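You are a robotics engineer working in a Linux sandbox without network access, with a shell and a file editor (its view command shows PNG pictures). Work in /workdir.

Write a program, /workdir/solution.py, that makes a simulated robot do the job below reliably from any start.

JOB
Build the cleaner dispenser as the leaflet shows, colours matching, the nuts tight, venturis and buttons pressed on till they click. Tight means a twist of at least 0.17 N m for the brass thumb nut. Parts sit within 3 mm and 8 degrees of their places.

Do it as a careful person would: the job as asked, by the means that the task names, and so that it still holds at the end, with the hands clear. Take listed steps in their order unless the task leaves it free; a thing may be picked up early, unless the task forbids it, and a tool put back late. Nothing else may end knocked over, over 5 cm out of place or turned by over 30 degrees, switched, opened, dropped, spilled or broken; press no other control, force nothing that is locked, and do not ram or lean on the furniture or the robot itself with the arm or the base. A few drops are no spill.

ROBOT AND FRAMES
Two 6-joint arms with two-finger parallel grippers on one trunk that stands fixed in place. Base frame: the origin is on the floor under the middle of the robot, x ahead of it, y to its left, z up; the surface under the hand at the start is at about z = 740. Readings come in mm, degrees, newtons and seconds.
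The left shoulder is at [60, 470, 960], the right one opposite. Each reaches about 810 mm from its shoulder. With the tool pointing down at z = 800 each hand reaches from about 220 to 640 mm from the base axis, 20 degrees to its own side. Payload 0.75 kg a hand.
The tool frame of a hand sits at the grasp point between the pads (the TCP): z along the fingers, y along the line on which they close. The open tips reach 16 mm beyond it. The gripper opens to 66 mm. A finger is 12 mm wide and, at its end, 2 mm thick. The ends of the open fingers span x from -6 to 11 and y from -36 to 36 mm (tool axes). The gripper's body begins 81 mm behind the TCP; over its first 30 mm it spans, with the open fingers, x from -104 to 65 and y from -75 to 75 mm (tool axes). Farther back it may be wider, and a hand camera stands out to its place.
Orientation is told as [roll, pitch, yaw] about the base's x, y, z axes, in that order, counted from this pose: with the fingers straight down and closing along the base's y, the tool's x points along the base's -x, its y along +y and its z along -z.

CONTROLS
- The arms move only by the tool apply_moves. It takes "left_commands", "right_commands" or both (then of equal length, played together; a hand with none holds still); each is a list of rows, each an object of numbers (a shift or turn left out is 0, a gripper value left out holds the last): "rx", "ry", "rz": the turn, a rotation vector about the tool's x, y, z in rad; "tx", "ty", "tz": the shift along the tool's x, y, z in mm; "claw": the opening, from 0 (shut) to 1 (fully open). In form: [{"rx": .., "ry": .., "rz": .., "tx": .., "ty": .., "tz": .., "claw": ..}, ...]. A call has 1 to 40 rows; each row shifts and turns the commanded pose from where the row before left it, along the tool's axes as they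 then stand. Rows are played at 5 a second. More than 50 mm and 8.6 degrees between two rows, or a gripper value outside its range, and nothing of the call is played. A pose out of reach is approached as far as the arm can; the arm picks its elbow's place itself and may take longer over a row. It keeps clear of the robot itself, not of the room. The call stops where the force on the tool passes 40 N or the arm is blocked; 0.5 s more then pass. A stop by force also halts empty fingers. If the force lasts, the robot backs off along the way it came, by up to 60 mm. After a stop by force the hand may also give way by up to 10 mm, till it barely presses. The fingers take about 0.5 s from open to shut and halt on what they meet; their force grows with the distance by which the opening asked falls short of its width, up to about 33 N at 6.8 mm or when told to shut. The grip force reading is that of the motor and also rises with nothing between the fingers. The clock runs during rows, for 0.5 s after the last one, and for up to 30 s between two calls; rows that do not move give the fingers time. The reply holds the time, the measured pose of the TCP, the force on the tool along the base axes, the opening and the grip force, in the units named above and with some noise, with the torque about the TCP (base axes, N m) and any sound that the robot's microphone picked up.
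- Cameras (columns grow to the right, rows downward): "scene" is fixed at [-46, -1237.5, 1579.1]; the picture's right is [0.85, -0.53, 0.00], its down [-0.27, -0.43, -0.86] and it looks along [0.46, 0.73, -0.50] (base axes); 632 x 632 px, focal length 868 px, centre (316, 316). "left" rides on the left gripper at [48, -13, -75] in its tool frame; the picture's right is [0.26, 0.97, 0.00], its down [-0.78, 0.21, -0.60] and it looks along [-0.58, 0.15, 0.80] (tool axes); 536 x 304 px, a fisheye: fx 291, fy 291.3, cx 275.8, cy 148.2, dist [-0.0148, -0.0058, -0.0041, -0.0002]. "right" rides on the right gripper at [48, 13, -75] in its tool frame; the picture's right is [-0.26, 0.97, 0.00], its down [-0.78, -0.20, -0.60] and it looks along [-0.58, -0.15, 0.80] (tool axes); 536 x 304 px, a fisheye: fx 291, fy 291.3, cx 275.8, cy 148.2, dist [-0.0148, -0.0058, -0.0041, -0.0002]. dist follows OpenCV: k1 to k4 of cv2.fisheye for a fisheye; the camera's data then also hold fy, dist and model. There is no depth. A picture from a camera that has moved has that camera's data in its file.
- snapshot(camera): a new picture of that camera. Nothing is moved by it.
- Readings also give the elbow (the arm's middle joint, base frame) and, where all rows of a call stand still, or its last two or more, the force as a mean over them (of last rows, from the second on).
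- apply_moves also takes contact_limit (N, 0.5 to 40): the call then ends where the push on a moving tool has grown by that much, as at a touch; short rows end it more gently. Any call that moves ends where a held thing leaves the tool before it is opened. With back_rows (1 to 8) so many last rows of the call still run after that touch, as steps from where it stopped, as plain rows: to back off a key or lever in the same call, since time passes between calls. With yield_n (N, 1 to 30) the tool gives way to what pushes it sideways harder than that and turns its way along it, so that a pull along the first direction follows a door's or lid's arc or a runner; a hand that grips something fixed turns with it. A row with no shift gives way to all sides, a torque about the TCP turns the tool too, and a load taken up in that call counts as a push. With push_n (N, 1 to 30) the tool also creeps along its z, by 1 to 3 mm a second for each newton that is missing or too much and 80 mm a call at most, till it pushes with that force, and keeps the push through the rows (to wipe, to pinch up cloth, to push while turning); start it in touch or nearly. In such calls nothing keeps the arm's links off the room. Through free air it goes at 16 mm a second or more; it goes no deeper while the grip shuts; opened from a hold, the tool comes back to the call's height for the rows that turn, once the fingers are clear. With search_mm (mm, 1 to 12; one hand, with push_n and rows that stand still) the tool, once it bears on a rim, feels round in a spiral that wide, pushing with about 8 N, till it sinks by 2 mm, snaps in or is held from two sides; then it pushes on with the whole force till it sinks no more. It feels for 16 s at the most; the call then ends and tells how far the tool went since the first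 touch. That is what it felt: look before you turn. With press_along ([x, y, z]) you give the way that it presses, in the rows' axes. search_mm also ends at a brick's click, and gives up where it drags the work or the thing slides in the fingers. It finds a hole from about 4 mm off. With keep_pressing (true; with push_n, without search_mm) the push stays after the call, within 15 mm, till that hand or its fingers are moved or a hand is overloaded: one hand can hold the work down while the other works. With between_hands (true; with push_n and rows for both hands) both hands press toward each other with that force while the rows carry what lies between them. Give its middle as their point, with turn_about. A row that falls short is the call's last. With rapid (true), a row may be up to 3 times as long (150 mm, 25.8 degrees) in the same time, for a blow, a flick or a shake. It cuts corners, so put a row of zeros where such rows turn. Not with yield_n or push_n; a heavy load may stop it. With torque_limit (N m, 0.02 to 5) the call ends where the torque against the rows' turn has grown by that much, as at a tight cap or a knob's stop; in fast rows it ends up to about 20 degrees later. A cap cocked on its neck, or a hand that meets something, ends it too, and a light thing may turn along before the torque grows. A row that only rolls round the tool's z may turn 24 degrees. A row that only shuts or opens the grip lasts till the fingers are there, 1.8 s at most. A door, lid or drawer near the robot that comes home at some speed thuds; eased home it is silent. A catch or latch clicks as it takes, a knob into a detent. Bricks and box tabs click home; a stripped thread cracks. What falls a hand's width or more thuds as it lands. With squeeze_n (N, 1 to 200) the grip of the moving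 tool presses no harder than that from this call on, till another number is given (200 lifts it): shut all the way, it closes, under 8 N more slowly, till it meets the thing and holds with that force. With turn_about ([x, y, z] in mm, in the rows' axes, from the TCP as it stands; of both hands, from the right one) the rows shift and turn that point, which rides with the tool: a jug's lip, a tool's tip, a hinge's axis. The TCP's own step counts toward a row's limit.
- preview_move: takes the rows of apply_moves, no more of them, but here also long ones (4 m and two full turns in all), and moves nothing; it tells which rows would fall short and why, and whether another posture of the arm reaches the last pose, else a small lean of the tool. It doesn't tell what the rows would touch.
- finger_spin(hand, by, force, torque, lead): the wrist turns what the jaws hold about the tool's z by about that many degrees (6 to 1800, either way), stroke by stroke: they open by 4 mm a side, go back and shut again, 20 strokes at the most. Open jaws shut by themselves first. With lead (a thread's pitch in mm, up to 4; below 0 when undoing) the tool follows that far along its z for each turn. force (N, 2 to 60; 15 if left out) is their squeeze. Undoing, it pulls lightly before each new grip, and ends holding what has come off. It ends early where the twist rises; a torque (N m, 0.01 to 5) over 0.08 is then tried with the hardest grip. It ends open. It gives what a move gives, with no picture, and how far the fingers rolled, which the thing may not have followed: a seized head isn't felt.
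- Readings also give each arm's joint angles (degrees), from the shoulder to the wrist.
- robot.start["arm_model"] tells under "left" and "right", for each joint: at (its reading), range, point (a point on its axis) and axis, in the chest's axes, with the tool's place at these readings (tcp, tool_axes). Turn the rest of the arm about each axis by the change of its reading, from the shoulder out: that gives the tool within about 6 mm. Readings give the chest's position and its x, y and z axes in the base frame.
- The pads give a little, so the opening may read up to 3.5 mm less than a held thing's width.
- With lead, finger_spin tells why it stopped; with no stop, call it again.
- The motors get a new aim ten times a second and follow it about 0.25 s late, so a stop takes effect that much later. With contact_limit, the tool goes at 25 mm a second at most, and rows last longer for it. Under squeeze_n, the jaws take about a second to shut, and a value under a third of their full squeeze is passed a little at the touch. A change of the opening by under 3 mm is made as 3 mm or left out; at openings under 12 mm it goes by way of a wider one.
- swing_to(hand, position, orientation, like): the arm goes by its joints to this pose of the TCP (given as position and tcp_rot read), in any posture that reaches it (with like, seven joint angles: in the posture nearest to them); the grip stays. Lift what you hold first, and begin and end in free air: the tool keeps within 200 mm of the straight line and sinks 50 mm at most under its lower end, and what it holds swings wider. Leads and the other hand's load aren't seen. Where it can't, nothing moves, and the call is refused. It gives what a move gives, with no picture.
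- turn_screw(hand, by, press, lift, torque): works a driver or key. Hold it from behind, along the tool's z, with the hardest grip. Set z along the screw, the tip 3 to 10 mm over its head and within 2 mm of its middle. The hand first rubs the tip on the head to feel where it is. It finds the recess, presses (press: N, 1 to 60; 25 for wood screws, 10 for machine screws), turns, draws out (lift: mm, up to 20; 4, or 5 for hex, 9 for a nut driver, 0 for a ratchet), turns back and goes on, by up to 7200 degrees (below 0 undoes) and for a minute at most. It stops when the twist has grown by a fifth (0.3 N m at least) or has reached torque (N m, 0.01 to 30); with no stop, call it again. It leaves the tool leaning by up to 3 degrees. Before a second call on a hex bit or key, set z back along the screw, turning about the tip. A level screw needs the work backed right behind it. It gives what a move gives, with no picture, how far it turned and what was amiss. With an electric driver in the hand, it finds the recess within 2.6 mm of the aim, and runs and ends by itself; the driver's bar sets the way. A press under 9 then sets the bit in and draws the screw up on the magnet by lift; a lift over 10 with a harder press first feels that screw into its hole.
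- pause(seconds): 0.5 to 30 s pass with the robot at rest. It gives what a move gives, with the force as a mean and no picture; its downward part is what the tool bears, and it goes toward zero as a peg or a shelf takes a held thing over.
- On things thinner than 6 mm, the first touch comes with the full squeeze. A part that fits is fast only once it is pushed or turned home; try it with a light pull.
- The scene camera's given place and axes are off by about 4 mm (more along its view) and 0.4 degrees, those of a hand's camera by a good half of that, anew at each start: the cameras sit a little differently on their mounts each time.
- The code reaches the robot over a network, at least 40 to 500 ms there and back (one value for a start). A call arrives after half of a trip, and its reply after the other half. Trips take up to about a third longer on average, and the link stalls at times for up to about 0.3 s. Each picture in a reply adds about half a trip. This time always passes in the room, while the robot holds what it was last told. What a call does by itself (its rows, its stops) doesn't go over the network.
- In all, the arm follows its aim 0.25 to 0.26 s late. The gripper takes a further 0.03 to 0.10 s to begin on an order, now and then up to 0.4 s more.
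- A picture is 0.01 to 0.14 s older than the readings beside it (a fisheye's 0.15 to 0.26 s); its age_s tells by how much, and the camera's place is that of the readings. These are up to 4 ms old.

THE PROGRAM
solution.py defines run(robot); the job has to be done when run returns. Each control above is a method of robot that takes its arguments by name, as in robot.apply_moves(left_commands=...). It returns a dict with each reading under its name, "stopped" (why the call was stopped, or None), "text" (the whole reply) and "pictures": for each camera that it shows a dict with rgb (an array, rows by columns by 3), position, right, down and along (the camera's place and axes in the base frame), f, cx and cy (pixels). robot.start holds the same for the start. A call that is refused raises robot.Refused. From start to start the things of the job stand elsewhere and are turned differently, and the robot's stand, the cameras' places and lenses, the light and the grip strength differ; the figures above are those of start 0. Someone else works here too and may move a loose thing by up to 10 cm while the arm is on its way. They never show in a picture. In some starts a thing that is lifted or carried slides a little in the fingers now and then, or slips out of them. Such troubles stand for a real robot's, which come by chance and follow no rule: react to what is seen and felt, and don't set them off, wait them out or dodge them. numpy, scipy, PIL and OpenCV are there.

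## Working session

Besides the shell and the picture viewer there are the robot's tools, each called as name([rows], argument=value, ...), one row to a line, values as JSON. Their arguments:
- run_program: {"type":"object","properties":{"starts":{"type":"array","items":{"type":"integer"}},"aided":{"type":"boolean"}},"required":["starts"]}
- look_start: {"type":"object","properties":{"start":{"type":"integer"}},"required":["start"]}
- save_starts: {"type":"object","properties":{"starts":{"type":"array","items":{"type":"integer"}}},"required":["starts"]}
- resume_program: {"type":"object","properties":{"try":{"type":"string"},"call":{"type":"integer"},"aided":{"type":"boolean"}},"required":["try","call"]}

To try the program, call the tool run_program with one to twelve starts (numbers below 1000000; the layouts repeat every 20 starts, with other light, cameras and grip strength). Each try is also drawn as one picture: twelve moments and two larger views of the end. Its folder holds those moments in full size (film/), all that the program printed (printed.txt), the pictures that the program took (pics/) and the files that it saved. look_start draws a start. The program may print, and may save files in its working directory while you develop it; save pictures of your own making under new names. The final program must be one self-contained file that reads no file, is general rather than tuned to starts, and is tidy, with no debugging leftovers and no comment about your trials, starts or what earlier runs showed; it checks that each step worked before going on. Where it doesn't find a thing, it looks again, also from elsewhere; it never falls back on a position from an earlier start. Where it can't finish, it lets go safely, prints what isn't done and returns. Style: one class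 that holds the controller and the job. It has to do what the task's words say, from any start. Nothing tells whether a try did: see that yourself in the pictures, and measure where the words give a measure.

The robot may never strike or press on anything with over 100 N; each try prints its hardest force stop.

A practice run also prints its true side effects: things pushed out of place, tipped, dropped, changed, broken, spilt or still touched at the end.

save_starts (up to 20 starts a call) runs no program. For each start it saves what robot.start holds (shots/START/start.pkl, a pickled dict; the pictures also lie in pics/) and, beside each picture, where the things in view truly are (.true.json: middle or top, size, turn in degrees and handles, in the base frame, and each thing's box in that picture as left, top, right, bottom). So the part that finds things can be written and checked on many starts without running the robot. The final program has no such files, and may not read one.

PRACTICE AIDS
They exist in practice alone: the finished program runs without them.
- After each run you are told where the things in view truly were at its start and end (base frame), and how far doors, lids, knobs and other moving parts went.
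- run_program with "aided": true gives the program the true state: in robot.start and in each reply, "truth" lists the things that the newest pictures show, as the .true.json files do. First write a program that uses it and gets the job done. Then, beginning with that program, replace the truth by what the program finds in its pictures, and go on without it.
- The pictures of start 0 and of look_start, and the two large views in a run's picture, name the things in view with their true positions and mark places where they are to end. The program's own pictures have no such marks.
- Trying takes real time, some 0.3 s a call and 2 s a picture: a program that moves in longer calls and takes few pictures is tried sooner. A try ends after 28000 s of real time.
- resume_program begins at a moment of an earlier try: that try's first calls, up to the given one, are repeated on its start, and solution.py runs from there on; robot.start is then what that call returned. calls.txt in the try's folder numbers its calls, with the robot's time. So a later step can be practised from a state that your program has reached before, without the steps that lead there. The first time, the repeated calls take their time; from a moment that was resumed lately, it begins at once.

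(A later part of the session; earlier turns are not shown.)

```bash
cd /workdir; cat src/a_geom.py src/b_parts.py
```

```text
from contextlib import suppress
from itertools import combinations, islice, product
from types import SimpleNamespace

import cv2
import numpy as np
from scipy.spatial import cKDTree
from scipy.spatial.transform import Rotation

TABLE = 740.0
UP = np.array([0.0, 0.0, 1.0])
FINGERS_DOWN = np.diag([-1.0, 1.0, -1.0])
PICTURE_NOISE = [0.12, 0.12, 0.12, 0.06, 0.06, 0.06]


# ---------------------------------------------------------------- poses

def turn(vector):
    return cv2.Rodrigues(np.asarray(vector, float))[0]


def turn_vector(rotation):
    return Rotation.from_matrix(rotation).as_rotvec()


def about_z(degrees):
    return turn(UP * np.radians(degrees))


def pose(rotation, position):
    result = np.eye(4)
    result[:3, :3], result[:3, 3] = rotation, position
    return result


def shift(x, y, z):
    return pose(np.eye(3), [x, y, z])


def standing(x, y, yaw, z=TABLE):
    return pose(about_z(yaw), [x, y, z])


def inverse(frame):
    return pose(frame[:3, :3].T, -frame[:3, :3].T @ frame[:3, 3])


def carry(frame, points):
    return np.asarray(points, float) @ frame[:3, :3].T + frame[:3, 3]


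def twist_pose(twist):
    """The pose of a small shift (mm) and turn (rad)."""
    return pose(turn(twist[3:]), twist[:3])


def pose_twist(frame):
    return np.r_[frame[:3, 3], turn_vector(frame[:3, :3])]


def adjoint(frame):
    """Takes a twist from a frame's own axes and origin to those of its parent."""
    rotation = frame[:3, :3]
    result = np.kron(np.eye(2), rotation)
    result[:3, 3:] = np.cross(frame[:3, 3], rotation.T).T
    return result


def tool_axes(angles):
    return Rotation.from_euler("xyz", angles, degrees=True).as_matrix() @ FINGERS_DOWN


def unit(vector):
    vector = np.asarray(vector, float)
    return vector / (np.linalg.norm(vector, axis=-1, keepdims=True) + 1e-12)


def heading(vector):
    return float(np.degrees(np.arctan2(vector[1], vector[0])))


def wrap(degrees, period=360.0):
    return (degrees + period / 2) % period - period / 2


def angle_between(a, b):
    return float(np.degrees(np.arccos(np.clip(unit(a) @ unit(b), -1, 1))))


def is_upright(frame):
    return frame[2, 2] > 0.9


def variances(spread):
    """The covariance of a twist whose parts are unsure by so many mm and degrees."""
    return np.diag(np.r_[spread[:3], np.radians(spread[3:])] ** 2)


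def on_table(points):
    return (points[..., 0] > 190) & (points[..., 0] < 770) & (points[..., 1] > -650) & (points[..., 1] < 450)


# ---------------------------------------------------------------- the parts, in mm, standing on z = 0

COLOURS = {
    "table": (112, 134, 148), "steel": (142, 134, 120), "wall": (95, 90, 85), "stud": (190, 185, 175),
    "grey": (66, 64, 62), "hole": (20, 20, 20), "black": (50, 47, 45), "white": (200, 192, 180),
    "brass": (160, 112, 35), "red": (172, 48, 38), "blue": (48, 82, 150), "green": (52, 120, 60),
    "yellow": (205, 155, 30), "purple": (105, 48, 135), "orange": (200, 85, 28), "wire": (150, 148, 142),
    "port": (95, 88, 80), "knurl": (70, 58, 30), "bore": (62, 48, 20)}
HUES = {"red": -29, "orange": 0, "yellow": 21, "green": 112, "blue": -175, "purple": -111}
CHANNELS = [(-68.0, "red", "yellow"), (0.0, "blue", "purple"), (68.0, "green", "orange")]
STUDS = (-110.0, 110.0)
VALVE_ROW, LABEL_ROW, VENTURI_ROW = 47.0, -69.9, -8.9
PLATE_TOP, VALVE_TOP = 9.0, 41.0


def block(colour, x, y, z, drawn=True):
    return np.mean([x, y, z], 1), np.ptp([x, y, z], axis=1) / 2, (0, 0, 0), colour, drawn


def rod(colour, radius, span, at=(0, 0), axis=2, drawn=True):
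    return (np.insert(np.array(at, float), axis, np.mean(span)), np.insert([radius * 1.0] * 2, axis, np.ptp(span) / 2),
            np.arange(3) != axis, colour, drawn)


def spot(colour, radius, z, at=(0, 0), layer=1):
    return rod(colour, radius, (z, z + 0.02 * layer), at)


def paint_of(colour):
    """The group of colours that a picture tells apart."""
    return "yellow" if colour in ("brass", "knurl", "bore") else colour if colour in HUES else "plain"


def skin_of(centre, half, across, gap):
    """Points on the surface of a piece, about a gap apart."""
    lines = [np.linspace(-1, 1, int(2 * size / gap) + 2) for size in half]
    if not across.any():
        points = np.array(list(product(*lines)))
        return centre + half * points[np.abs(points).max(1) == 1]
    axis = int(np.argmin(across))
    ring = np.linspace(0, 2 * np.pi, max(12, int(6 * half[axis - 1] / gap)), endpoint=False)
    levels = [(1, level) for level in lines[axis]] + [(0.5, -1), (0.5, 1)]
    return centre + half * np.vstack([np.insert(size * np.c_[np.cos(ring), np.sin(ring)], axis, level, 1) for size, level in levels])


def make_solid(pieces):
    centre, half, across, names, drawn = (np.array(column) for column in zip(*pieces))
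    low, high = (centre - half).min(0), (centre + half).max(0)
    across = across.astype(bool)
    shapes = list(zip(centre, half, across))
    skins = [skin_of(*shape, 8 if shape[1][:2].min() > 50 else 4) if shape[1].min() > 0.2 else np.empty((0, 3)) for shape in shapes]
    return SimpleNamespace(centre=centre, half=half, across=across, round=across.any(1), radius=(half * across).max(1),
                           colour=np.array([COLOURS[name] for name in names], float), drawn=drawn,
                           glints="wire" in names,
                           low=low, high=high, middle=(low + high) / 2, extent=np.linalg.norm(high - low) / 2,
                           hulls=[(paint_of(name), skin_of(*shape, 45)) for name, shape in zip(names, shapes)],
                           skin=np.vstack(skins))


def chassis_pieces():
    pieces = [block("steel", (-135, 135), (-83, 87), (6, PLATE_TOP), False),
              block("wall", (-135, 135), (84.5, 87), (PLATE_TOP, 30), False),
              rod("grey", 7.9, (-135.5, 110), (VALVE_ROW, 19), 0), rod("brass", 11, (-151, -135.5), (VALVE_ROW, 19), 0)]
    for x, colour, _ in CHANNELS:
        at = (x, VALVE_ROW)
        pieces += [rod("grey", 19, (PLATE_TOP, VALVE_TOP), at), spot(colour, 18.5, VALVE_TOP, at),
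                   spot("grey", 14.6, VALVE_TOP, at, 2), spot("hole", 12.5, VALVE_TOP, at, 3),
                   block(colour, (x - 28.65, x + 28.65), (LABEL_ROW - 9, LABEL_ROW + 9), (PLATE_TOP, PLATE_TOP + 0.05))]
        for (y, gap), side in product(((11.2, 7.6), (-28.7, 6.7)), (-1, 1)):
            pieces.append(block("black", (x + side * gap, x + side * (gap + 3)), (y - 3.25, y + 3.25), (PLATE_TOP, 24)))
    for x in STUDS:
        pieces += [rod("grey", 8.7, (PLATE_TOP, VALVE_TOP), (x, VALVE_ROW)), rod("stud", 2.95, (VALVE_TOP, 60), (x, VALVE_ROW))]
    return pieces


def pieces_of(kind, colour):
    return chassis_pieces() if kind == "chassis" else {
        "venturi": [block(colour, (-9.9, 9.9), (-15.8, 15.8), (0.7, 20)), rod(colour, 8.45, (20, 32)), spot("port", 4.3, 32),
                    rod(colour, 6.95, (15.8, 33.5), (0, 10.5), 1), rod(colour, 5.8, (-47, -15.8), (0, 10.5), 1)],
        "tip": [rod(colour, 3.9, (0, 12)), rod(colour, 7.5, (12.2, 22)), rod(colour, 3.9, (22, 31))],
        "piston": [rod(colour, 12, (0.5, 18.5)), rod(colour, 4.8, (18.5, 59.3))],
        "seated piston": [spot(colour, 11.5, 21.1), rod(colour, 4.8, (21.1, 59.3))],
        "cover": [block(colour, (-125.8, 125.8), (-25.9, 25.9), (0, 14.5))]
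                 + [spot("hole", 5.5, 14.5, (x, 0)) for x, _, _ in CHANNELS] + [spot("hole", 3.45, 14.5, (x, 0)) for x in STUDS],
        "nut": [rod("knurl", 6.5, (0, 4), drawn=False), rod("knurl", 11.9, (4, 13.6), drawn=False), spot(colour, 12, 13.6),
                spot("bore", 3.5, 13.6, layer=2)],
        "spring": [rod(colour, 8.2, (0, 21.5))],
        "button": [rod(colour, 15, (0.5, 8)), rod(colour, 15.35, (8, 16.6))],
        "rack": [block(colour, (-60, 60), (-18, 18), (0, 15))]}[kind]


def lying(degrees, axis, height):
    return pose(turn(np.eye(3)[axis] * np.radians(degrees)), height * UP)


def make_things(first_slot):
    valves = [colour for _, colour, _ in CHANNELS]
    stock = {"chassis": ["steel"], "rack": ["black"], "cover": ["black"], "venturi": ["white"] * 3, "piston": valves,
             "tip": [tip for _, _, tip in CHANNELS], "nut": ["brass"] * 2, "spring": ["wire"] * 3, "button": valves}
    things = [SimpleNamespace(kind=kind, colour=colour, solid=make_solid(pieces_of(kind, colour)), holder=None, frame=None,
                              last=None, seated=False, fitted=False) for kind, colours in stock.items() for colour in colours]
    for number, thing in enumerate(things):
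        thing.slot = first_slot + 6 * number
    return things


ROUND_KINDS = ("tip", "piston", "nut", "spring", "button")
TUMBLED = {
    "venturi": [lying(90, 1, 10), lying(-90, 1, 10)], "tip": [lying(90, 1, 7.5)], "piston": [lying(90, 1, 12)],
    "spring": [lying(90, 1, 8.2)], "button": [lying(90, 1, 15.3), lying(180, 1, 17.5)],
    "nut": [lying(90, 1, 12), lying(180, 1, 14)]}


def table_spread(thing, frame):
    """How unsure the pose of a thing is that has just been found, or let go, on the table."""
    if is_upright(frame):
        return [3, 3, 1.5 if thing.kind == "tip" else 0.15, 0.1, 0.1, 0.1 if thing.kind in ROUND_KINDS else 5]
    return [3, 3, 1.5, 7, 7, 8]


FINGER_CONTOUR = [(16.92, 19.7, -25), (8.64, 0.37, 17.6), (-1.35, 0, 16.55), (-21.53, 5.54, -40)]
FINGER_HULLS = [
    FINGER_CONTOUR + [(-25, 7, -60), (19.6, 26, -40), (19.6, 5, -39), (10, 12, -70)],
    [(x, y, z) for y in (5, 25) for x, z in ((20, -39), (26, -42), (29.5, -48), (29, -54), (21, -60), (19, -80), (0, -80))]]


# How high each part sits on the chassis, and how high it is when it first meets what takes it.
SEATS = {"venturi": (8, 23.5), "tip": (29, 40), "piston": (20, 41), "cover": (31.3, 70), "nut": (46, 63),
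         "spring": (46.3, 79.5), "button": (68, 79.5)}
ENTRY_SHIFTS = {"venturi": (0, -1.1), "nut": (0.6, -0.2)}
TRIAL_SHIFTS = [(0, 0), (0, 0), (0, -1.2), (0, 1.2), (1.3, 0), (-1.3, 0)]
PRESSING_FORCES = (10, 17, 23, 28, 32, 42)
LEFT_HAND_KINDS = ("venturi", "tip", "rack", "piston")
BUILD_PLACE = (286, -12)
DRAGGING_FORCES = (2.0, 3.5, 5.0, 7.0, 9.0)
HOOKING_REACH, RAKING_FORCE = 668.0, 5.0
THREAD_LENGTH = 7.4
NUT_WIDTH, POST_WIDTH = 24.0, 17.4
LONG_STROKE, SLOW_STROKE = 162.0, 27.0
SNUG, TIGHT, WRIST_FRICTION = 0.17, (0.26, 0.2), 0.11
STEPS = ([("venturi", "white", x) for x, _, _ in CHANNELS] + [("tip", colour, x) for x, _, colour in CHANNELS]
         + [("piston", colour, x) for x, colour, _ in CHANNELS] + [("cover", "black", 0.0)] + [("nut", "brass", x) for x in STUDS]
         + [("spring", "wire", x) for x, _, _ in CHANNELS] + [("button", colour, x) for x, colour, _ in CHANNELS])
```

```bash
cd /workdir; cat src/c_vision.py
```

```text
# ---------------------------------------------------------------- cameras

def make_view(picture):
    """A picture with its lens, ready for measuring."""
    rgb = np.asarray(picture["rgb"], np.float32)
    axes = np.array([picture["right"], picture["down"], picture["along"]], float).T
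    view = SimpleNamespace(
        rgb=cv2.GaussianBlur(rgb, (0, 0), 0.6), size=np.array(rgb.shape[1::-1]), dist=picture.get("dist"),
        focal=np.array([picture["f"], picture.get("fy", picture["f"])], float),
        centre=np.array([picture["cx"], picture["cy"]], float) - 0.5,
        read=pose(Rotation.from_matrix(axes).as_matrix(), picture["position"]),
        hidden=np.zeros(rgb.shape[:2], bool), balance=np.zeros(3))
    return view


def distort(view, angle):
    return angle * (1 + sum(k * angle ** (2 * i + 2) for i, k in enumerate(view.dist)))


def project(view, points):
    points = np.asarray(points, float)
    if view.dist is None:
        return points[..., :2] / np.maximum(points[..., 2:], 1e-6) * view.focal + view.centre
    radius = np.hypot(points[..., 0], points[..., 1]) + 1e-9
    angle = np.minimum(np.arctan2(radius, points[..., 2]), 1.5)
    return points[..., :2] * (distort(view, angle) / radius)[..., None] * view.focal + view.centre


def sight_lines(view, pixels):
    flat = (np.asarray(pixels, float) - view.centre) / view.focal
    radius = np.hypot(flat[..., 0], flat[..., 1]) + 1e-9
    angles = np.linspace(0, 1.5, 600)
    angle = np.arctan(radius) if view.dist is None else np.interp(radius, distort(view, angles), angles)
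    return np.concatenate([flat * (np.sin(angle) / radius)[..., None], np.cos(angle)[..., None]], -1)


def is_shown(view, pixels, border=3):
    inside = np.all((pixels >= border) & (pixels <= view.size - 1 - border), -1)
    at = np.clip(np.round(pixels).astype(int), 0, view.size - 1)
    return inside & ~view.hidden[at[..., 1], at[..., 0]]


def colours_at(image, pixels):
    grid = pixels.reshape(len(pixels), -1, 2).astype(np.float32)
    found = cv2.remap(image, grid, None, cv2.INTER_LINEAR, borderMode=cv2.BORDER_REPLICATE)
    return found.reshape(pixels.shape[:-1] + (3,))


def tone(rgb):
    """Log brightness and two log colour contrasts, which shade hardly changes."""
    rgb = np.maximum(rgb, 0)
    level = rgb.mean(-1, keepdims=True)
    red, green, blue = np.moveaxis(np.log(rgb + 0.15 * level + 6), -1, 0)
    return np.stack([np.log(level[..., 0] + 8), (red - blue) * 0.707, (2 * green - red - blue) * 0.408], -1)


# ---------------------------------------------------------------- solids

def cast(solid, origin, lines):
    """Where lines from one point first meet a solid: distance, piece and normal."""
    offset = (origin - solid.centre)[None]
    reciprocal = 1 / np.where(np.abs(lines) < 1e-9, 1e-9, lines)[:, None]
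    middle, spread = -offset * reciprocal, solid.half[None] * np.abs(reciprocal)
    enter, leave = middle - spread, middle + spread
    enter = np.where(solid.across[None], -np.inf, enter)
    leave = np.where(solid.across[None], np.inf, leave)
    face = enter.argmax(2)
    near, far = enter.max(2), leave.min(2)
    a = lines ** 2 @ solid.across.T + 1e-12
    b = lines @ (offset[0] * solid.across).T
    c = (offset[0] ** 2 * solid.across).sum(1) - solid.radius ** 2
    root = np.sqrt(np.maximum(b * b - a * c, 0))
    on_barrel = solid.round & ((-b - root) / a > near)
    near = np.where(on_barrel, (-b - root) / a, near)
    far = np.where(solid.round, np.minimum(far, (-b + root) / a), far)
    near = np.where((near < far) & (near > 0), near, np.inf)
    piece = near.argmin(1)
    each = np.arange(len(lines))
    distance = near[each, piece]
    radial = (origin + np.minimum(distance, 1e5)[:, None] * lines - solid.centre[piece]) * solid.across[piece]
    flat = -np.eye(3)[face[each, piece]] * np.sign(lines)
    barrel = on_barrel[each, piece]
    return distance, piece * 4 + np.where(barrel, 3, face[each, piece]), np.where(barrel[:, None], unit(radial), flat)


def outline(solid, origin, step):
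    """Points on a solid's edges and contours as seen from a point, an angle of step apart."""
    pieces, spots, tangents = [], [], []
    eye = np.eye(3)
    for index in np.flatnonzero(solid.drawn):
        half, gap = solid.half[index], step * np.linalg.norm(origin - solid.centre[index])
        toward = origin - solid.centre[index]
        lines = []
        if solid.round[index]:
            axis = int(np.argmin(solid.across[index]))
            first, second, radius = (axis + 1) % 3, (axis + 2) % 3, solid.radius[index]
            angles = np.linspace(0, 2 * np.pi, max(8, int(2 * np.pi * radius / gap)), endpoint=False)[:, None]
            for end in (1, -1) if half[axis] > 0.2 else (1 if toward[axis] > 0 else -1,):
                spots.append(np.cos(angles) * eye[first] + np.sin(angles) * eye[second] + end * eye[axis])
                tangents.append(np.cos(angles) * eye[second] - np.sin(angles) * eye[first])
                pieces.append(np.full(len(angles), index))
            away = np.hypot(toward[first], toward[second])
            if away > radius:
                for side in (1, -1):
                    angle = np.arctan2(toward[second], toward[first]) + side * np.arccos(radius / away)
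                    lines.append((np.cos(angle) * eye[first] + np.sin(angle) * eye[second], axis))
        else:
            for axis in range(3):
                first, second = (axis + 1) % 3, (axis + 2) % 3
                for a, b in ((1, 1), (1, -1), (-1, 1), (-1, -1)):
                    facing = a * toward[first] > half[first] or b * toward[second] > half[second]
                    if facing and (half[2] > 0.2 or axis == 2 or (a if first == 2 else b) > 0):
                        lines.append((a * eye[first] + b * eye[second], axis))
        for base, axis in lines:
            count = int(2 * half[axis] / gap + 0.5)
            along = (np.arange(count)[:, None] + 0.5) / max(count, 1) * 2 - 1
            spots.append(base + along * eye[axis])
            tangents.append(np.tile(eye[axis], (count, 1)))
            pieces.append(np.full(count, index))
    return np.concatenate(pieces), np.concatenate(spots), np.concatenate(tangents)


def render(view, bodies, pixels, up):
    """What the pixels should show, given solids and their poses in the camera's frame."""
    lines = sight_lines(view, pixels)
    depth = np.full(len(lines), np.inf)
    label = np.full(len(lines), -1)
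    colour = np.tile(np.array(COLOURS["table"], float), (len(lines), 1))
    for number, (solid, frame) in enumerate(bodies):
        middle = carry(frame, solid.middle)
        near = np.flatnonzero(middle @ middle - np.maximum(lines @ middle, 0) ** 2 < solid.extent ** 2)
        if len(near):
            distance, face, normal = cast(solid, inverse(frame)[:3, 3], lines[near] @ frame[:3, :3])
            front = distance < depth[near]
            light = 0.72 + 0.28 * (not solid.glints) * normal[front] @ (up @ frame[:3, :3])
            near = near[front]
            depth[near], label[near] = distance[front], number * 1000 + face[front]
            colour[near] = solid.colour[face[front] // 4] * light[:, None]
    return depth, label, colour


def edge_points(view, bodies, chosen, up, spacing):
    """The visible edge points of the chosen bodies, with the colours due on their two sides."""
    rows = []
    for number in chosen:
        solid, frame = bodies[number]
        piece, spot, tangent = outline(solid, inverse(frame)[:3, 3], spacing / view.focal[0])
        point = carry(frame, solid.centre[piece] + spot * solid.half[piece])
        rows.append(np.c_[point, tangent @ frame[:3, :3].T, number * 250 + piece])
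    rows = np.vstack(rows)
    rows = rows[(rows[:, 2] > 5) & is_shown(view, project(view, rows[:, :3]))]
    point, pixel = rows[:, :3], project(view, rows[:, :3])
    along = project(view, point + 0.05 * rows[:, 3:6]) - pixel
    normal = unit(along)[:, ::-1] * [1, -1]
    probes = pixel[:, None] + normal[:, None] * np.array([-2.0, -0.2, 0.2, 2.0])[:, None]
    depth, label, colour = render(view, bodies, probes.reshape(-1, 2), up)
    depth, label, colour = depth.reshape(-1, 4), label.reshape(-1, 4), colour.reshape(-1, 4, 3)
    distance = np.linalg.norm(point, axis=1)
    own = (label[:, 1:3] // 4 == rows[:, 6:7]) & (np.abs(depth[:, 1:3] - distance[:, None]) < 3 + 0.02 * distance[:, None])
    due = tone(colour[:, [0, 3]])
    contrast = np.linalg.norm((due[:, 1] - due[:, 0]) * [1, 2, 2], axis=1)
    clean = np.abs(tone(colour[:, 1:3]) - due).max((1, 2)) < 0.2 + 0.15 * contrast
    keep = own.any(1) & (label[:, 1] != label[:, 2]) & (contrast > 0.2) & clean
    is_open, step = label[:, [0, 3]] < 0, colour[:, 3] - colour[:, 0]
    by_hue = is_open.any(1) & bodies[chosen[0]][0].glints
    step[by_hue] -= step[by_hue].mean(1, keepdims=True)
    return SimpleNamespace(point=point[keep], pixel=pixel[keep], normal=normal[keep], due=due[keep],
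                           step=unit(step[keep]), open=is_open[keep], by_hue=by_hue[keep])


def edge_likeness(view, edges, before, after):
    """How well (0 to 1) the tones found on both sides of each edge point fit those that are due."""
    due, open_side = edges.due[:, None], edges.open[:, None]
    found = np.stack([before, after], 2) - view.balance
    slack = 0.11 + 0.22 * np.linalg.norm(due[..., 1:], axis=-1)
    slack = slack + 0.1 * np.linalg.norm(due[:, :, 0, 1:] - due[:, :, 1, 1:], axis=-1)[..., None]
    hue = np.exp(-0.5 * ((found[..., 1:] - due[..., 1:]) ** 2).sum(-1) / slack ** 2)
    hue = np.where(open_side, 0.3 + 0.7 * hue, hue).prod(-1)
    jump, due_jump = found[:, :, 1] - found[:, :, 0], due[:, :, 1] - due[:, :, 0]
    jump[edges.by_hue, :, 0] = due_jump[edges.by_hue, :, 0] = 0
    bright = np.exp(-0.5 * ((jump[..., 0] - due_jump[..., 0]) / (0.3 + 0.45 * np.abs(due_jump[..., 0]))) ** 2)
    weights = np.array([1.0, 4.0, 4.0])
    share = (jump * due_jump) @ weights / (due_jump ** 2 @ weights)
    return hue * bright * np.clip(share * 3, 0, 1)


def best_shifts(view, edges, reach, count):
    """The shifts of the whole outline in the picture that fit best."""
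    stride = 2 if reach < 45 else 3
    line = np.arange(-(int(reach) // stride), int(reach) // stride + 1) * stride
    grid = np.stack(np.meshgrid(line, line), -1).reshape(-1, 2)
    some = slice(None, None, max(1, len(edges.point) // 140))
    edges = SimpleNamespace(**{name: values[some] for name, values in vars(edges).items()})
    places = edges.pixel[:, None] + grid
    tones = tone(view.rgb).astype(np.float32)
    sides = [colours_at(tones, places + side * edges.normal[:, None]) for side in (-2.5, 2.5)]
    likeness = np.where(is_shown(view, places), edge_likeness(view, edges, *sides), 0.1)
    score = likeness.mean(0) * (1 - 0.25 * (grid ** 2).sum(1) / reach ** 2)
    found = []
    for _ in range(count):
        best = grid[score.argmax()]
        if found and score.max() < 0.7 * found[0][1]:
            break
        found.append((best, score.max()))
        score[np.linalg.norm(grid - best, axis=1) < 7] = -1
    return [best for best, _ in found]


def edge_candidates(view, edges, reach):
    """Along each edge point's normal: where the picture has edges, and how well each fits."""
    offsets = np.arange(-reach - 2, reach + 2.1, 0.5)
    places = edges.pixel[:, None] + edges.normal[:, None] * offsets[:, None]
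    aside = edges.normal[:, None, ::-1] * [1, -1]
    profile = sum(colours_at(view.rgb, places + k * aside) for k in (-1, 0, 1)) / 3
    level = (profile * edges.step[:, None]).sum(-1)
    slope = level[:, 2:] - level[:, :-2]
    left, mid, right = slope[:, 2:-4], slope[:, 3:-3], slope[:, 4:-2]
    peak = (mid > left) & (mid >= right) & (mid > 1.2) & is_shown(view, places[:, 4:-4])
    where = offsets[4:-4] + 0.25 * (left - right) / np.minimum(left + right - 2 * mid, -1e-6) * peak
    tones = tone(profile)
    return where, edge_likeness(view, edges, tones[:, :-8], tones[:, 8:]) * peak


def pixel_jacobian(view, points):
    """How pixels move with a twist of the points in the camera's frame."""
    base = project(view, points)
    by_shift = np.stack([(project(view, points + 0.01 * axis) - base) / 0.01 for axis in np.eye(3)], -1)
    return np.concatenate([by_shift, np.cross(points[:, None], by_shift)], -1)


def settle_outline(view, edges_at, prior, twist):
    """Draws an outline onto the picture's edges, from a first twist."""
    weight_of_prior = np.linalg.inv(prior)
    for reach, widths in ((8, (4, 3, 2.2, 1.6)), (5, (2.2, 1.5, 1.1)), (3, (1.2, 0.9, 0.7, 0.7))):
        edges = edges_at(twist_pose(twist))
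        if len(edges.point) < 8:
            return None
        where, likeness = edge_candidates(view, edges, reach)
        slopes = np.einsum("ni,nij->nj", edges.normal, pixel_jacobian(view, edges.point))
        change = np.zeros(6)
        for width in widths:
            miss = where - (slopes @ change)[:, None]
            share = likeness * np.exp(-0.5 * (miss / width) ** 2)
            total = share.sum(1)
            trust = total / (total + 0.1)
            scale = 1 / (max(width, 0.8) ** 2 * max(1.0, np.sqrt(trust.sum() / 12)))
            miss = (share * miss).sum(1) / (total + 1e-9)
            information = scale * slopes.T @ (slopes * trust[:, None])
            pull = scale * slopes.T @ (trust * miss)
            last = np.linalg.solve(information + weight_of_prior, pull - weight_of_prior @ (twist + change))
            change = change + last
        twist = pose_twist(twist_pose(change) @ twist_pose(twist))
    return SimpleNamespace(twist=twist, information=information, pull=pull - information @ last,
                           quality=float(trust.mean()), support=float(trust.sum()), edges=edges, trust=trust,
                           miss=miss + slopes @ (change - last), surprise=float(twist @ weight_of_prior @ twist))


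def fit_outline(view, edges_at, prior, tries=2):
    """Finds the twist (camera frame) that lays an outline on the picture; None if it is out of sight."""
    edges = edges_at(np.eye(4))
    if len(edges.point) < 8:
        return None
    slopes = pixel_jacobian(view, edges.point)
    mean = slopes.mean(0)
    spread = mean @ prior @ mean.T
    reach = min(3 * np.sqrt(np.linalg.eigvalsh(spread)[1]), 75)
    starts = [np.zeros(2)] if reach < 6 else best_shifts(view, edges, reach, tries)
    gain = prior @ mean.T @ np.linalg.inv(spread + np.eye(2))
    results = [settle_outline(view, edges_at, prior, gain @ start) for start in starts]
    results = [result for result in results if result is not None]
    return max(results, key=lambda r: r.quality * r.support ** 0.25 * np.exp(-r.surprise / 200), default=None)


def fit(view, bodies, chosen, up, prior, tries=2):
    """Fits the chosen bodies as one rigid group, the others hiding what they hide."""
    def edges_at(move):
        moved = [(solid, move @ frame if k in chosen else frame) for k, (solid, frame) in enumerate(bodies)]
        return edge_points(view, moved, chosen, up, 4.0)
    return fit_outline(view, edges_at, prior, tries)


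def paints_in(view):
    """For each group of colours, the pixels that show it."""
    tones = tone(view.rgb) - view.balance
    warmth, greenness = tones[..., 1] - 0.02, tones[..., 2] - 0.02
    hue = np.degrees(np.arctan2(greenness, warmth))
    nearest = np.abs(wrap(hue[..., None] - list(HUES.values()))).argmin(-1)
    strength = np.hypot(warmth, greenness)
    paints = {name: (nearest == k) & (strength > (0.42 if name == "blue" else 0.3)) for k, name in enumerate(HUES)}
    plain = (strength < 0.2) & (warmth > -0.11)
    wire = cv2.morphologyEx(plain.astype(np.uint8), cv2.MORPH_CLOSE, np.ones((5, 5), np.uint8)) > 0
    return dict(paints, brass=paints["yellow"], steel=plain, wire=wire,
                white=plain & (tones[..., 0] > 4.5), black=plain & (tones[..., 0] < 4.62))


def silhouette(view, solid, frame, paint=None):
    """The pixels that a solid covers, or those of its pieces of one paint."""
    mask = np.zeros(view.hidden.shape, np.uint8)
    for own, hull in solid.hulls:
        points = carry(frame, hull)
        points = points[points[:, 2] > 5]
        if paint in (None, own) and len(points):
            cv2.fillConvexPoly(mask, cv2.convexHull(np.round(project(view, points) * 4).astype(np.int32)), 1, shift=2)
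    return mask


def grown(mask, pixels):
    return cv2.dilate(mask.astype(np.uint8), np.ones((2 * pixels + 1,) * 2, np.uint8)) > 0


def blobs_in(mask, least):
    """Each patch of a mask, as its own mask and its middle."""
    opened = cv2.morphologyEx(mask.astype(np.uint8), cv2.MORPH_OPEN, np.ones((2, 2), np.uint8))
    count, labels, stats, middles = cv2.connectedComponentsWithStats(opened)
    return [(labels == k, middles[k]) for k in range(1, count) if stats[k, cv2.CC_STAT_AREA] >= least]


def best_overlap(evidence, mask):
    """The shift that lays a mask on the most evidence, and how much that is."""
    left, top, width, height = cv2.boundingRect(mask)
    if not width:
        return np.zeros(2), 0.0
    slack = max(width, height) // 3 + 2
    window = np.pad(evidence, slack)[top:top + height + 2 * slack, left:left + width + 2 * slack]
    _, most, _, at = cv2.minMaxLoc(cv2.matchTemplate(window, np.float32(mask[top:top + height, left:left + width]), cv2.TM_CCORR))
    return np.array(at, float) - slack, most


def finger_points(points, side, opening):
    points = np.array(points, float)
    points[..., 1] = side * (points[..., 1] + opening / 2)
    return points


def finger_edges(view, tool, opening, contour=None):
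    """The fingers' own contour, for a pose of the tool in the camera's frame."""
    contour = np.array(FINGER_CONTOUR if contour is None else contour)
    points, normals = [], []
    for side in (-1, 1):
        corners = carry(tool, finger_points(contour, side, opening))
        for start, end, count in zip(corners, corners[1:], (22, 7, 22)):
            line = start + np.linspace(0.06, 0.94, count)[:, None] * (end - start)
            along = unit(project(view, line + 0.01 * (end - start)) - project(view, line))
            points.append(line)
            normals.append(along[:, ::-1] * [-side, side])
    points, normals = np.vstack(points), np.vstack(normals)
    count = len(points)
    due = tone(np.array([COLOURS["black"], COLOURS["table"]], float))
    return SimpleNamespace(point=points, pixel=project(view, points), normal=normals, due=np.tile(due, (count, 1, 1)),
                           step=np.full((count, 3), 0.577), open=np.tile([False, True], (count, 1)), by_hue=np.zeros(count, bool))


def finger_mask(view, tool, opening):
    mask = np.zeros(view.hidden.shape, np.uint8)
    for side in (-1, 1):
        for hull in FINGER_HULLS:
            corners = carry(tool, finger_points(hull, side, opening))
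            between = corners[:, None, None] + np.linspace(0, 0.5, 4)[:, None] * (corners[None] - corners[:, None])[:, :, None]
            cv2.fillConvexPoly(mask, cv2.convexHull(np.round(project(view, between.reshape(-1, 3))).astype(np.int32)), 1)
    return grown(mask, 2)
```

```bash
cd /workdir; cat src/d_arm.py src/d_grasp.py
```

```text
# ---------------------------------------------------------------- arms

JOINTS = [0, 1, 3, 4, 5, 6]
STIFFNESS = np.array([43.0, 265.0, 227.0, 10.0, 37.0, 10.4])
FRICTION = np.radians([0.24, 0.8, 0.5, 0.12, 0.15, 0.38])
LEAST_STEP = np.radians([0.04, 0.05, 0.08, 0.1, 0.1, 0.15])
WRIST = 200.0
REACH, ARM_LENGTH, LOWEST_ELBOW = 597.0, 606.0, 79.0
STAND_FRONT, STAND_TOP = 182.0, 900.0
HAND_BOXES = np.array([[(-35, -75, -220), (35, 75, -81)], [(-104, -28, -130), (0, 28, -81)], [(33, -30, -100), (66, 30, -67)]], float)
HAND_CORNERS = np.array([corner for box in HAND_BOXES for corner in product(*box.T)])
HAND_SKIN = np.vstack([skin_of(box.mean(0), np.ptp(box, axis=0) / 2, np.zeros(3, bool), 20) for box in HAND_BOXES])
FULL_OPENING = 66.0
CALIBRATION_VIEWS = [(300, 5, 0, 0), (240, 10, 35, 0), (220, 25, -15, 35), (200, 15, 25, -45), (190, 30, 40, 0)]
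OFFSETS, STAND, MOUNT, PLAY = (slice(k, k + 6) for k in (0, 6, 12, 18))
ARM_DOUBT = np.r_[np.radians([1.5, 1.5, 2, 2.5, 2.5, 2.5]), [1.0] * 3, [0.002] * 3,
                  [1.5, 1.5, 2.5], [0.005] * 3, [0.5] * 3, [0.002] * 3]


def read_pose(reply, hand):
    return pose(tool_axes(reply[hand + "_tcp_rot"]), reply[hand + "_position"])


def make_arm(start, hand, slot):
    model = start["arm_model"][hand]
    chest = np.array([0.0, 0.0, round(start["chest position"][2])])
    points = np.array(model["point"])[JOINTS] + chest
    tool = pose(Rotation.from_matrix(np.transpose(model["tool_axes"])).as_matrix(), model["tcp"] + chest)
    mount = inverse(read_pose(start, hand)) @ make_view(start["pictures"][hand]).read
    home, side = np.radians(model["at"])[JOINTS], 1 if hand == "left" else -1
    return SimpleNamespace(
        hand=hand, side=side, slot=slot, home=home, points=points, axes=unit(np.array(model["axis"])[JOINTS]), home_tool=tool, shoulder=points[1],
        parked=pose(leaning(-20 * side, 0), [320, 430 * side, 950]), mount=mount, offsets=np.zeros(6), stand=np.eye(4), play=np.eye(4),
        angles=home, aim=home, opening=FULL_OPENING, held=None, grasp=None, balance=np.zeros(3),
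        lag=np.radians([0, 0.5, 0.1, 0, 0, 0]), friction=FRICTION.copy(), margin=0.0)


def links(arm, angles):
    """The tool's pose, and each joint's axis and a point on it."""
    frame, axes, points = np.eye(4), np.empty((6, 3)), np.empty((6, 3))
    for k in range(6):
        axes[k], points[k] = frame[:3, :3] @ arm.axes[k], carry(frame, arm.points[k])
        rotation = turn(arm.axes[k] * (angles[k] - arm.home[k]))
        frame = frame @ pose(rotation, arm.points[k] - rotation @ arm.points[k])
    return frame @ arm.home_tool, axes, points


def solve_angles(arm, tool, angles):
    for _ in range(40):
        frame, axes, points = links(arm, angles)
        miss = np.r_[tool[:3, 3] - frame[:3, 3], 300 * turn_vector(tool[:3, :3] @ frame[:3, :3].T)]
        if np.linalg.norm(miss) < 0.003:
            break
        slopes = np.vstack([np.cross(axes, frame[:3, 3] - points).T, 300 * axes.T])
        step = np.linalg.solve(slopes.T @ slopes + 4 * np.eye(6), slopes.T @ miss)
        angles = angles + step * min(1, 0.3 / np.abs(step).max())
    return angles


def joint_sag(arm, angles, force=(0, 0, 0)):
    """How far each joint's aim must lead it to bear the arm and to exert a force at the fingers."""
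    tool, axes, points = links(arm, angles)
    loads = [(2, 7.85 * UP, (points[1] + 2 * points[2]) / 3), (3, 7.26 * UP, (points[2] + points[4]) / 2),
             (6, 9.32 * UP, points[5] + tool[:3, :3] @ [-8, 0, -25]), (6, force, carry(tool, [3, 0, 12]))]
    torque = sum((np.arange(6) < count) * (axes * np.cross(place - points, load)).sum(1) for count, load, place in loads)
    return torque / 1000 / STIFFNESS


def wrist_of(tool):
    return tool[:3, 3] - WRIST * tool[:3, 2]


def stretch(arm, tool):
    return float(np.linalg.norm(wrist_of(tool) - arm.shoulder))


def within_reach(arm, tool):
    """Whether the shoulder's and the wrist's joints allow a pose, and the hand is clear of the robot's stand."""
    outward, length = wrist_of(tool) - arm.shoulder, stretch(arm, tool)
    if length > REACH - 4 - arm.margin:
        return False
    slope, bend = angle_between(outward, UP), np.degrees(np.arccos(length / ARM_LENGTH))
    lean = np.degrees(np.arctan2(tool[:2, 2] @ unit(outward[:2]), -tool[2, 2]))
    corners = carry(tool, HAND_CORNERS)
    return (slope - bend < LOWEST_ELBOW + np.degrees(arm.offsets[1]) - arm.margin / 5 and slope + bend + lean < 168 - arm.margin
            and not ((corners[:, 0] < STAND_FRONT + arm.margin) & (corners[:, 2] < STAND_TOP)).any())


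def bearing(arm, point):
    return heading(np.asarray(point)[:2] - arm.shoulder[:2])


def leaning(azimuth, tilt):
    """The tool's axes with the fingers down, leaning by tilt toward azimuth and closing across it."""
    return about_z(azimuth) @ turn([0, -np.radians(tilt), 0]) @ FINGERS_DOWN


def drawn_in(arm, tool):
    """The pose shifted toward the shoulder, if it is out of reach."""
    outward = wrist_of(tool) - arm.shoulder
    return shift(*-unit(outward) * max(0.0, np.linalg.norm(outward) - REACH - 3)) @ tool


def between(start, end, step, degrees):
    """Poses from start to end, the wrist going straight."""
    rotation = turn_vector(end[:3, :3] @ start[:3, :3].T)
    length = max(np.linalg.norm(end[:3, 3] - start[:3, 3]) / step, np.degrees(np.linalg.norm(rotation)) / degrees)
    path = []
    for share in np.linspace(0, 1, int(length) + 2)[1:]:
        axes = turn(rotation * share) @ start[:3, :3]
        path.append(pose(axes, (1 - share) * wrist_of(start) + share * wrist_of(end) + WRIST * axes[:, 2]))
    return path


def rows_between(start, end):
    step = pose_twist(inverse(start) @ end)
    count = int(max(np.linalg.norm(step[:3]) / 49, np.degrees(np.linalg.norm(step[3:])) / 8.4)) + 1
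    return [dict(zip(("tx", "ty", "tz", "rx", "ry", "rz"),
                     map(float, np.r_[turn(-step[3:] * k / count) @ step[:3], step[3:]] / count))) for k in range(count)]


def rows_for(arm, aims, rest):
    frames = [links(arm, aim)[0] for aim in [arm.aim] + aims]
    return [row for start, end in zip(frames, frames[1:]) for row in rows_between(start, end)] + [{"tx": 0.0} for _ in range(rest)]


def sense_of(travel):
    """Which way each joint slides; 0 where it should stay."""
    return np.sign(travel) * np.clip(np.abs(travel) / LEAST_STEP - 1, 0, 1)


def aim_for(arm, angles, sense, force=(0, 0, 0)):
    return angles + joint_sag(arm, angles, force) + arm.lag + arm.friction * sense


def pressing_aim(arm, angles, force):
    """The aim with which the fingers press down with a force, over and above the joints' friction."""
    load = joint_sag(arm, angles, -1.1 * force * UP) - joint_sag(arm, angles)
    return aim_for(arm, angles, np.clip(load / arm.friction, -1, 1)) + load


def raised(arm, tool, height, at):
    """A pose higher up, leaning out about a point of the tool, so that no joint sticks on the way down."""
    point = carry(tool, at)
    lean = turn(about_z(bearing(arm, point)) @ [0, -np.radians(0.13 * height), 0])
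    return pose(lean, point + height * UP - lean @ point) @ tool


def viewpoint(arm, point, distance, tilt=0.0, swerve=0.0, spin=0.0, sight=26.0):
    """A tool pose within reach from which the camera sees a point between the open fingers."""
    line = np.array([-np.sin(np.radians(sight)), 0, np.cos(np.radians(sight))])
    for farther, lean in product((0, 40, 80, 120), np.arange(tilt, 50, 2.5)):
        axes = leaning(bearing(arm, point) + swerve, lean) @ about_z(spin)
        tool = pose(axes, point - axes @ ((distance + farther) * line + arm.mount[:3, 3] * [1, 0, 1]))
        if within_reach(arm, tool):
            break
    return drawn_in(arm, tool)


def upright_angles(arm, tool):
    """A first guess of the joints for a pose, elbow up and wrist unwound."""
    azimuth = bearing(arm, wrist_of(tool))
    return np.radians([-arm.side * azimuth, 20, 65, 0, 80, arm.side * wrap(heading(tool[:3, 1]) - 90 - azimuth)])


# ---------------------------------------------------------------- grasps

PAD = np.array([3.6, 0.0, 12.0])
ANY_WAY = range(0, 360, 15)
# Where the fingers close on a part: axis, lowest height of the tips, width, azimuths, whether the faces are flat, and a cost.
GRIPS = {
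    "chassis": [((x, VALVE_ROW), 28.5, POST_WIDTH, ANY_WAY, False, 0) for x in STUDS] + [((0, VALVE_ROW), 28.5, 38, ANY_WAY, False, 0)],
    "venturi": [((0, 0), 6, 20, (90, 270), True, 0), ((0, 0), 21.5, 17, ANY_WAY, False, 3)],
    "tip": [((0, 0), 13.3, 15, ANY_WAY, False, 0)], "piston": [((0, 0), 36, 9.6, ANY_WAY, False, 0)],
    "cover": [((0, 0), 2.5, 52, (0, 180), True, 0)], "nut": [((0, 0), 4, NUT_WIDTH, ANY_WAY, False, 0)],
    "spring": [((0, 0), 8, 16.4, ANY_WAY, False, 0)], "button": [((0, 0), 6, 30.7, ANY_WAY, False, 0)]}
# Where they close across a part that has tumbled: height on its axis, and width.
CROSS_GRIPS = {"venturi": (28.5, 17), "tip": (17, 15), "piston": (10, 24), "nut": (8.8, NUT_WIDTH), "spring": (11, 16.4), "button": (9, 30.7)}
ROLL = 80.0
MOST_TILT = {"venturi": 12, "nut": 16, "spring": 24, "button": 24}
# Where the fingertips press on a part: height, opening and azimuths.
PRESS_POINTS = {"venturi": (20, 21.5, (0, 180)), "button": (17.5, 10, ANY_WAY)}
FINGERTIP, FINGER_HEEL = np.array([[3.6, 0.0, 17.2], [8.6, 0.0, 17.6]])


def overhang(axes):
    """How far the fingertips reach below the pads' middle."""
    return -((FINGER_CONTOUR[1:3] - PAD) @ axes[2]).min()


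def upright_grasps(kind):
    for (at, low, width, azimuths, flat, cost), tilt in product(GRIPS[kind], range(0, 61, 4)):
        for azimuth in azimuths:
            axes = leaning(azimuth, tilt)
            point = np.r_[at, low + overhang(axes)]
            yield SimpleNamespace(frame=pose(axes, point - axes @ PAD), point=point, width=width, flat=flat, tilt=tilt, cost=cost)


def cross_grasps(kind, frame):
    height, width = CROSS_GRIPS[kind]
    azimuths = heading(frame[:3, 2]) + np.arange(0, 360, 180 if abs(frame[2, 2]) < 0.7 else 30)
    for azimuth, lean in product(azimuths, range(-44, 49, 4)):
        axes, point = leaning(azimuth, lean), carry(frame, height * UP)
        point[2] = max(point[2], TABLE + 2 + overhang(axes))
        tool = inverse(frame) @ pose(axes, point - axes @ PAD)
        yield SimpleNamespace(frame=tool, point=height * UP, width=width, flat=False, tilt=round(heading(-tool[2, [2, 0]])), cost=0)


def grasps_of(kind, frame):
    """Every pose of the tool on a part, in the part's frame, that is worth trying."""
    return upright_grasps(kind) if is_upright(frame) else cross_grasps(kind, frame)


def room_for(width):
    return min(width + 13, FULL_OPENING)


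def hand_gap(points, opening):
    """How near points in the tool's frame come to the hand."""
    x, y, depth = points[:, 0], np.abs(points[:, 1]) - opening / 2, 17.3 - points[:, 2]
    finger = np.max([-depth, -y, 0.92 * (y - 2.5 - 0.43 * depth), y - 27, 0.94 * (-x - 1.5 - 0.357 * depth),
                     x - 8.8 - 0.2 * depth - 8 * (depth > 55), np.abs(x) - 30], 0)
    boxes = np.maximum(HAND_BOXES[:, :1] - points, points - HAND_BOXES[:, 1:]).max(2)
    return min(finger.min(), boxes.min())


def obstacle(solid, frame):
    """A solid's surface points, its middle and its size."""
    return carry(frame, solid.skin), carry(frame, solid.middle), solid.extent


def box_gap(points, solid):
    """How far points in a solid's frame lie outside the box around it."""
    return np.linalg.norm(np.maximum(np.maximum(solid.low - points, points - solid.high), 0), axis=-1).min()


def lowest_point(tool, opening):
    tips = [finger_points(FINGER_CONTOUR, side, opening) for side in (-1, 1)]
    return carry(tool, np.vstack(tips + [HAND_CORNERS]))[:, 2].min()


def strain(arm, tool):
    """How awkward a pose is for an arm; infinite if it is out of reach."""
    twisted = abs(wrap(heading(tool[:3, 1]) - 90 - bearing(arm, wrist_of(tool))))
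    tilt = angle_between(tool[:3, 2], -UP)
    if not within_reach(arm, tool) or twisted > 130 or tilt > 62:
        return np.inf
    return (tilt / 15) ** 2 + (twisted / 50) ** 2 + max(0.0, stretch(arm, tool) - REACH + 14) / 10


def hover_over(tool):
    return shift(0, 0, 16) @ tool @ shift(0, 0, -26)


def alike(thing, frame):
    """The poses in which a thing looks as it does in this one."""
    turns = ANY_WAY if thing.kind in ROUND_KINDS else (0, 180) if thing.kind == "cover" else (0,)
    return [frame @ pose(about_z(degrees), [0, 0, 0]) for degrees in turns]


def levelled(frame, height=TABLE):
    return standing(*frame[:2, 3], heading(frame[:3, 0]), height)


def resting(solid, axes, point, over):
    """The pose of a solid, turned like this, that touches the table with one of its points over a spot."""
    return pose(axes, np.r_[over[:2] - (axes @ point)[:2], TABLE - (solid.skin @ axes[2]).min()])


def partway(start, goal, share):
    """The pose of a thing that slides over the table, after a share of its way."""
    yaw = heading(start[:3, 0])
    return standing(*start[:2, 3] + share * (goal - start)[:2, 3], yaw + share * wrap(heading(goal[:3, 0]) - yaw))


def slide_between(start, goal):
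    """How far a thing has to slide, its turn counted in."""
    return float(np.linalg.norm(pose_twist(inverse(goal) @ start) * [1, 1, 0, 0, 0, 70]))


def swept(points, start, goal):
    """Where the points of a thing pass as it slides to a goal."""
    return np.vstack([carry(partway(start, goal, share), points) for share in np.linspace(0, 1, 16)])


def suits_fitting(arm, thing, grasp):
    """Whether a part that is held like this can be set in truly and pressed."""
    return abs(grasp.tilt) <= MOST_TILT.get(thing.kind, 60) and (grasp.flat or thing.kind != "venturi")


def on_own_post(arm, thing, grasp):
    """Whether the hand stays over its own half of the chassis."""
    return (arm.side * carry(grasp.frame, HAND_CORNERS)[:, 0] < -25).all()


def on_valve(arm, thing, grasp):
    return grasp.width > POST_WIDTH
```

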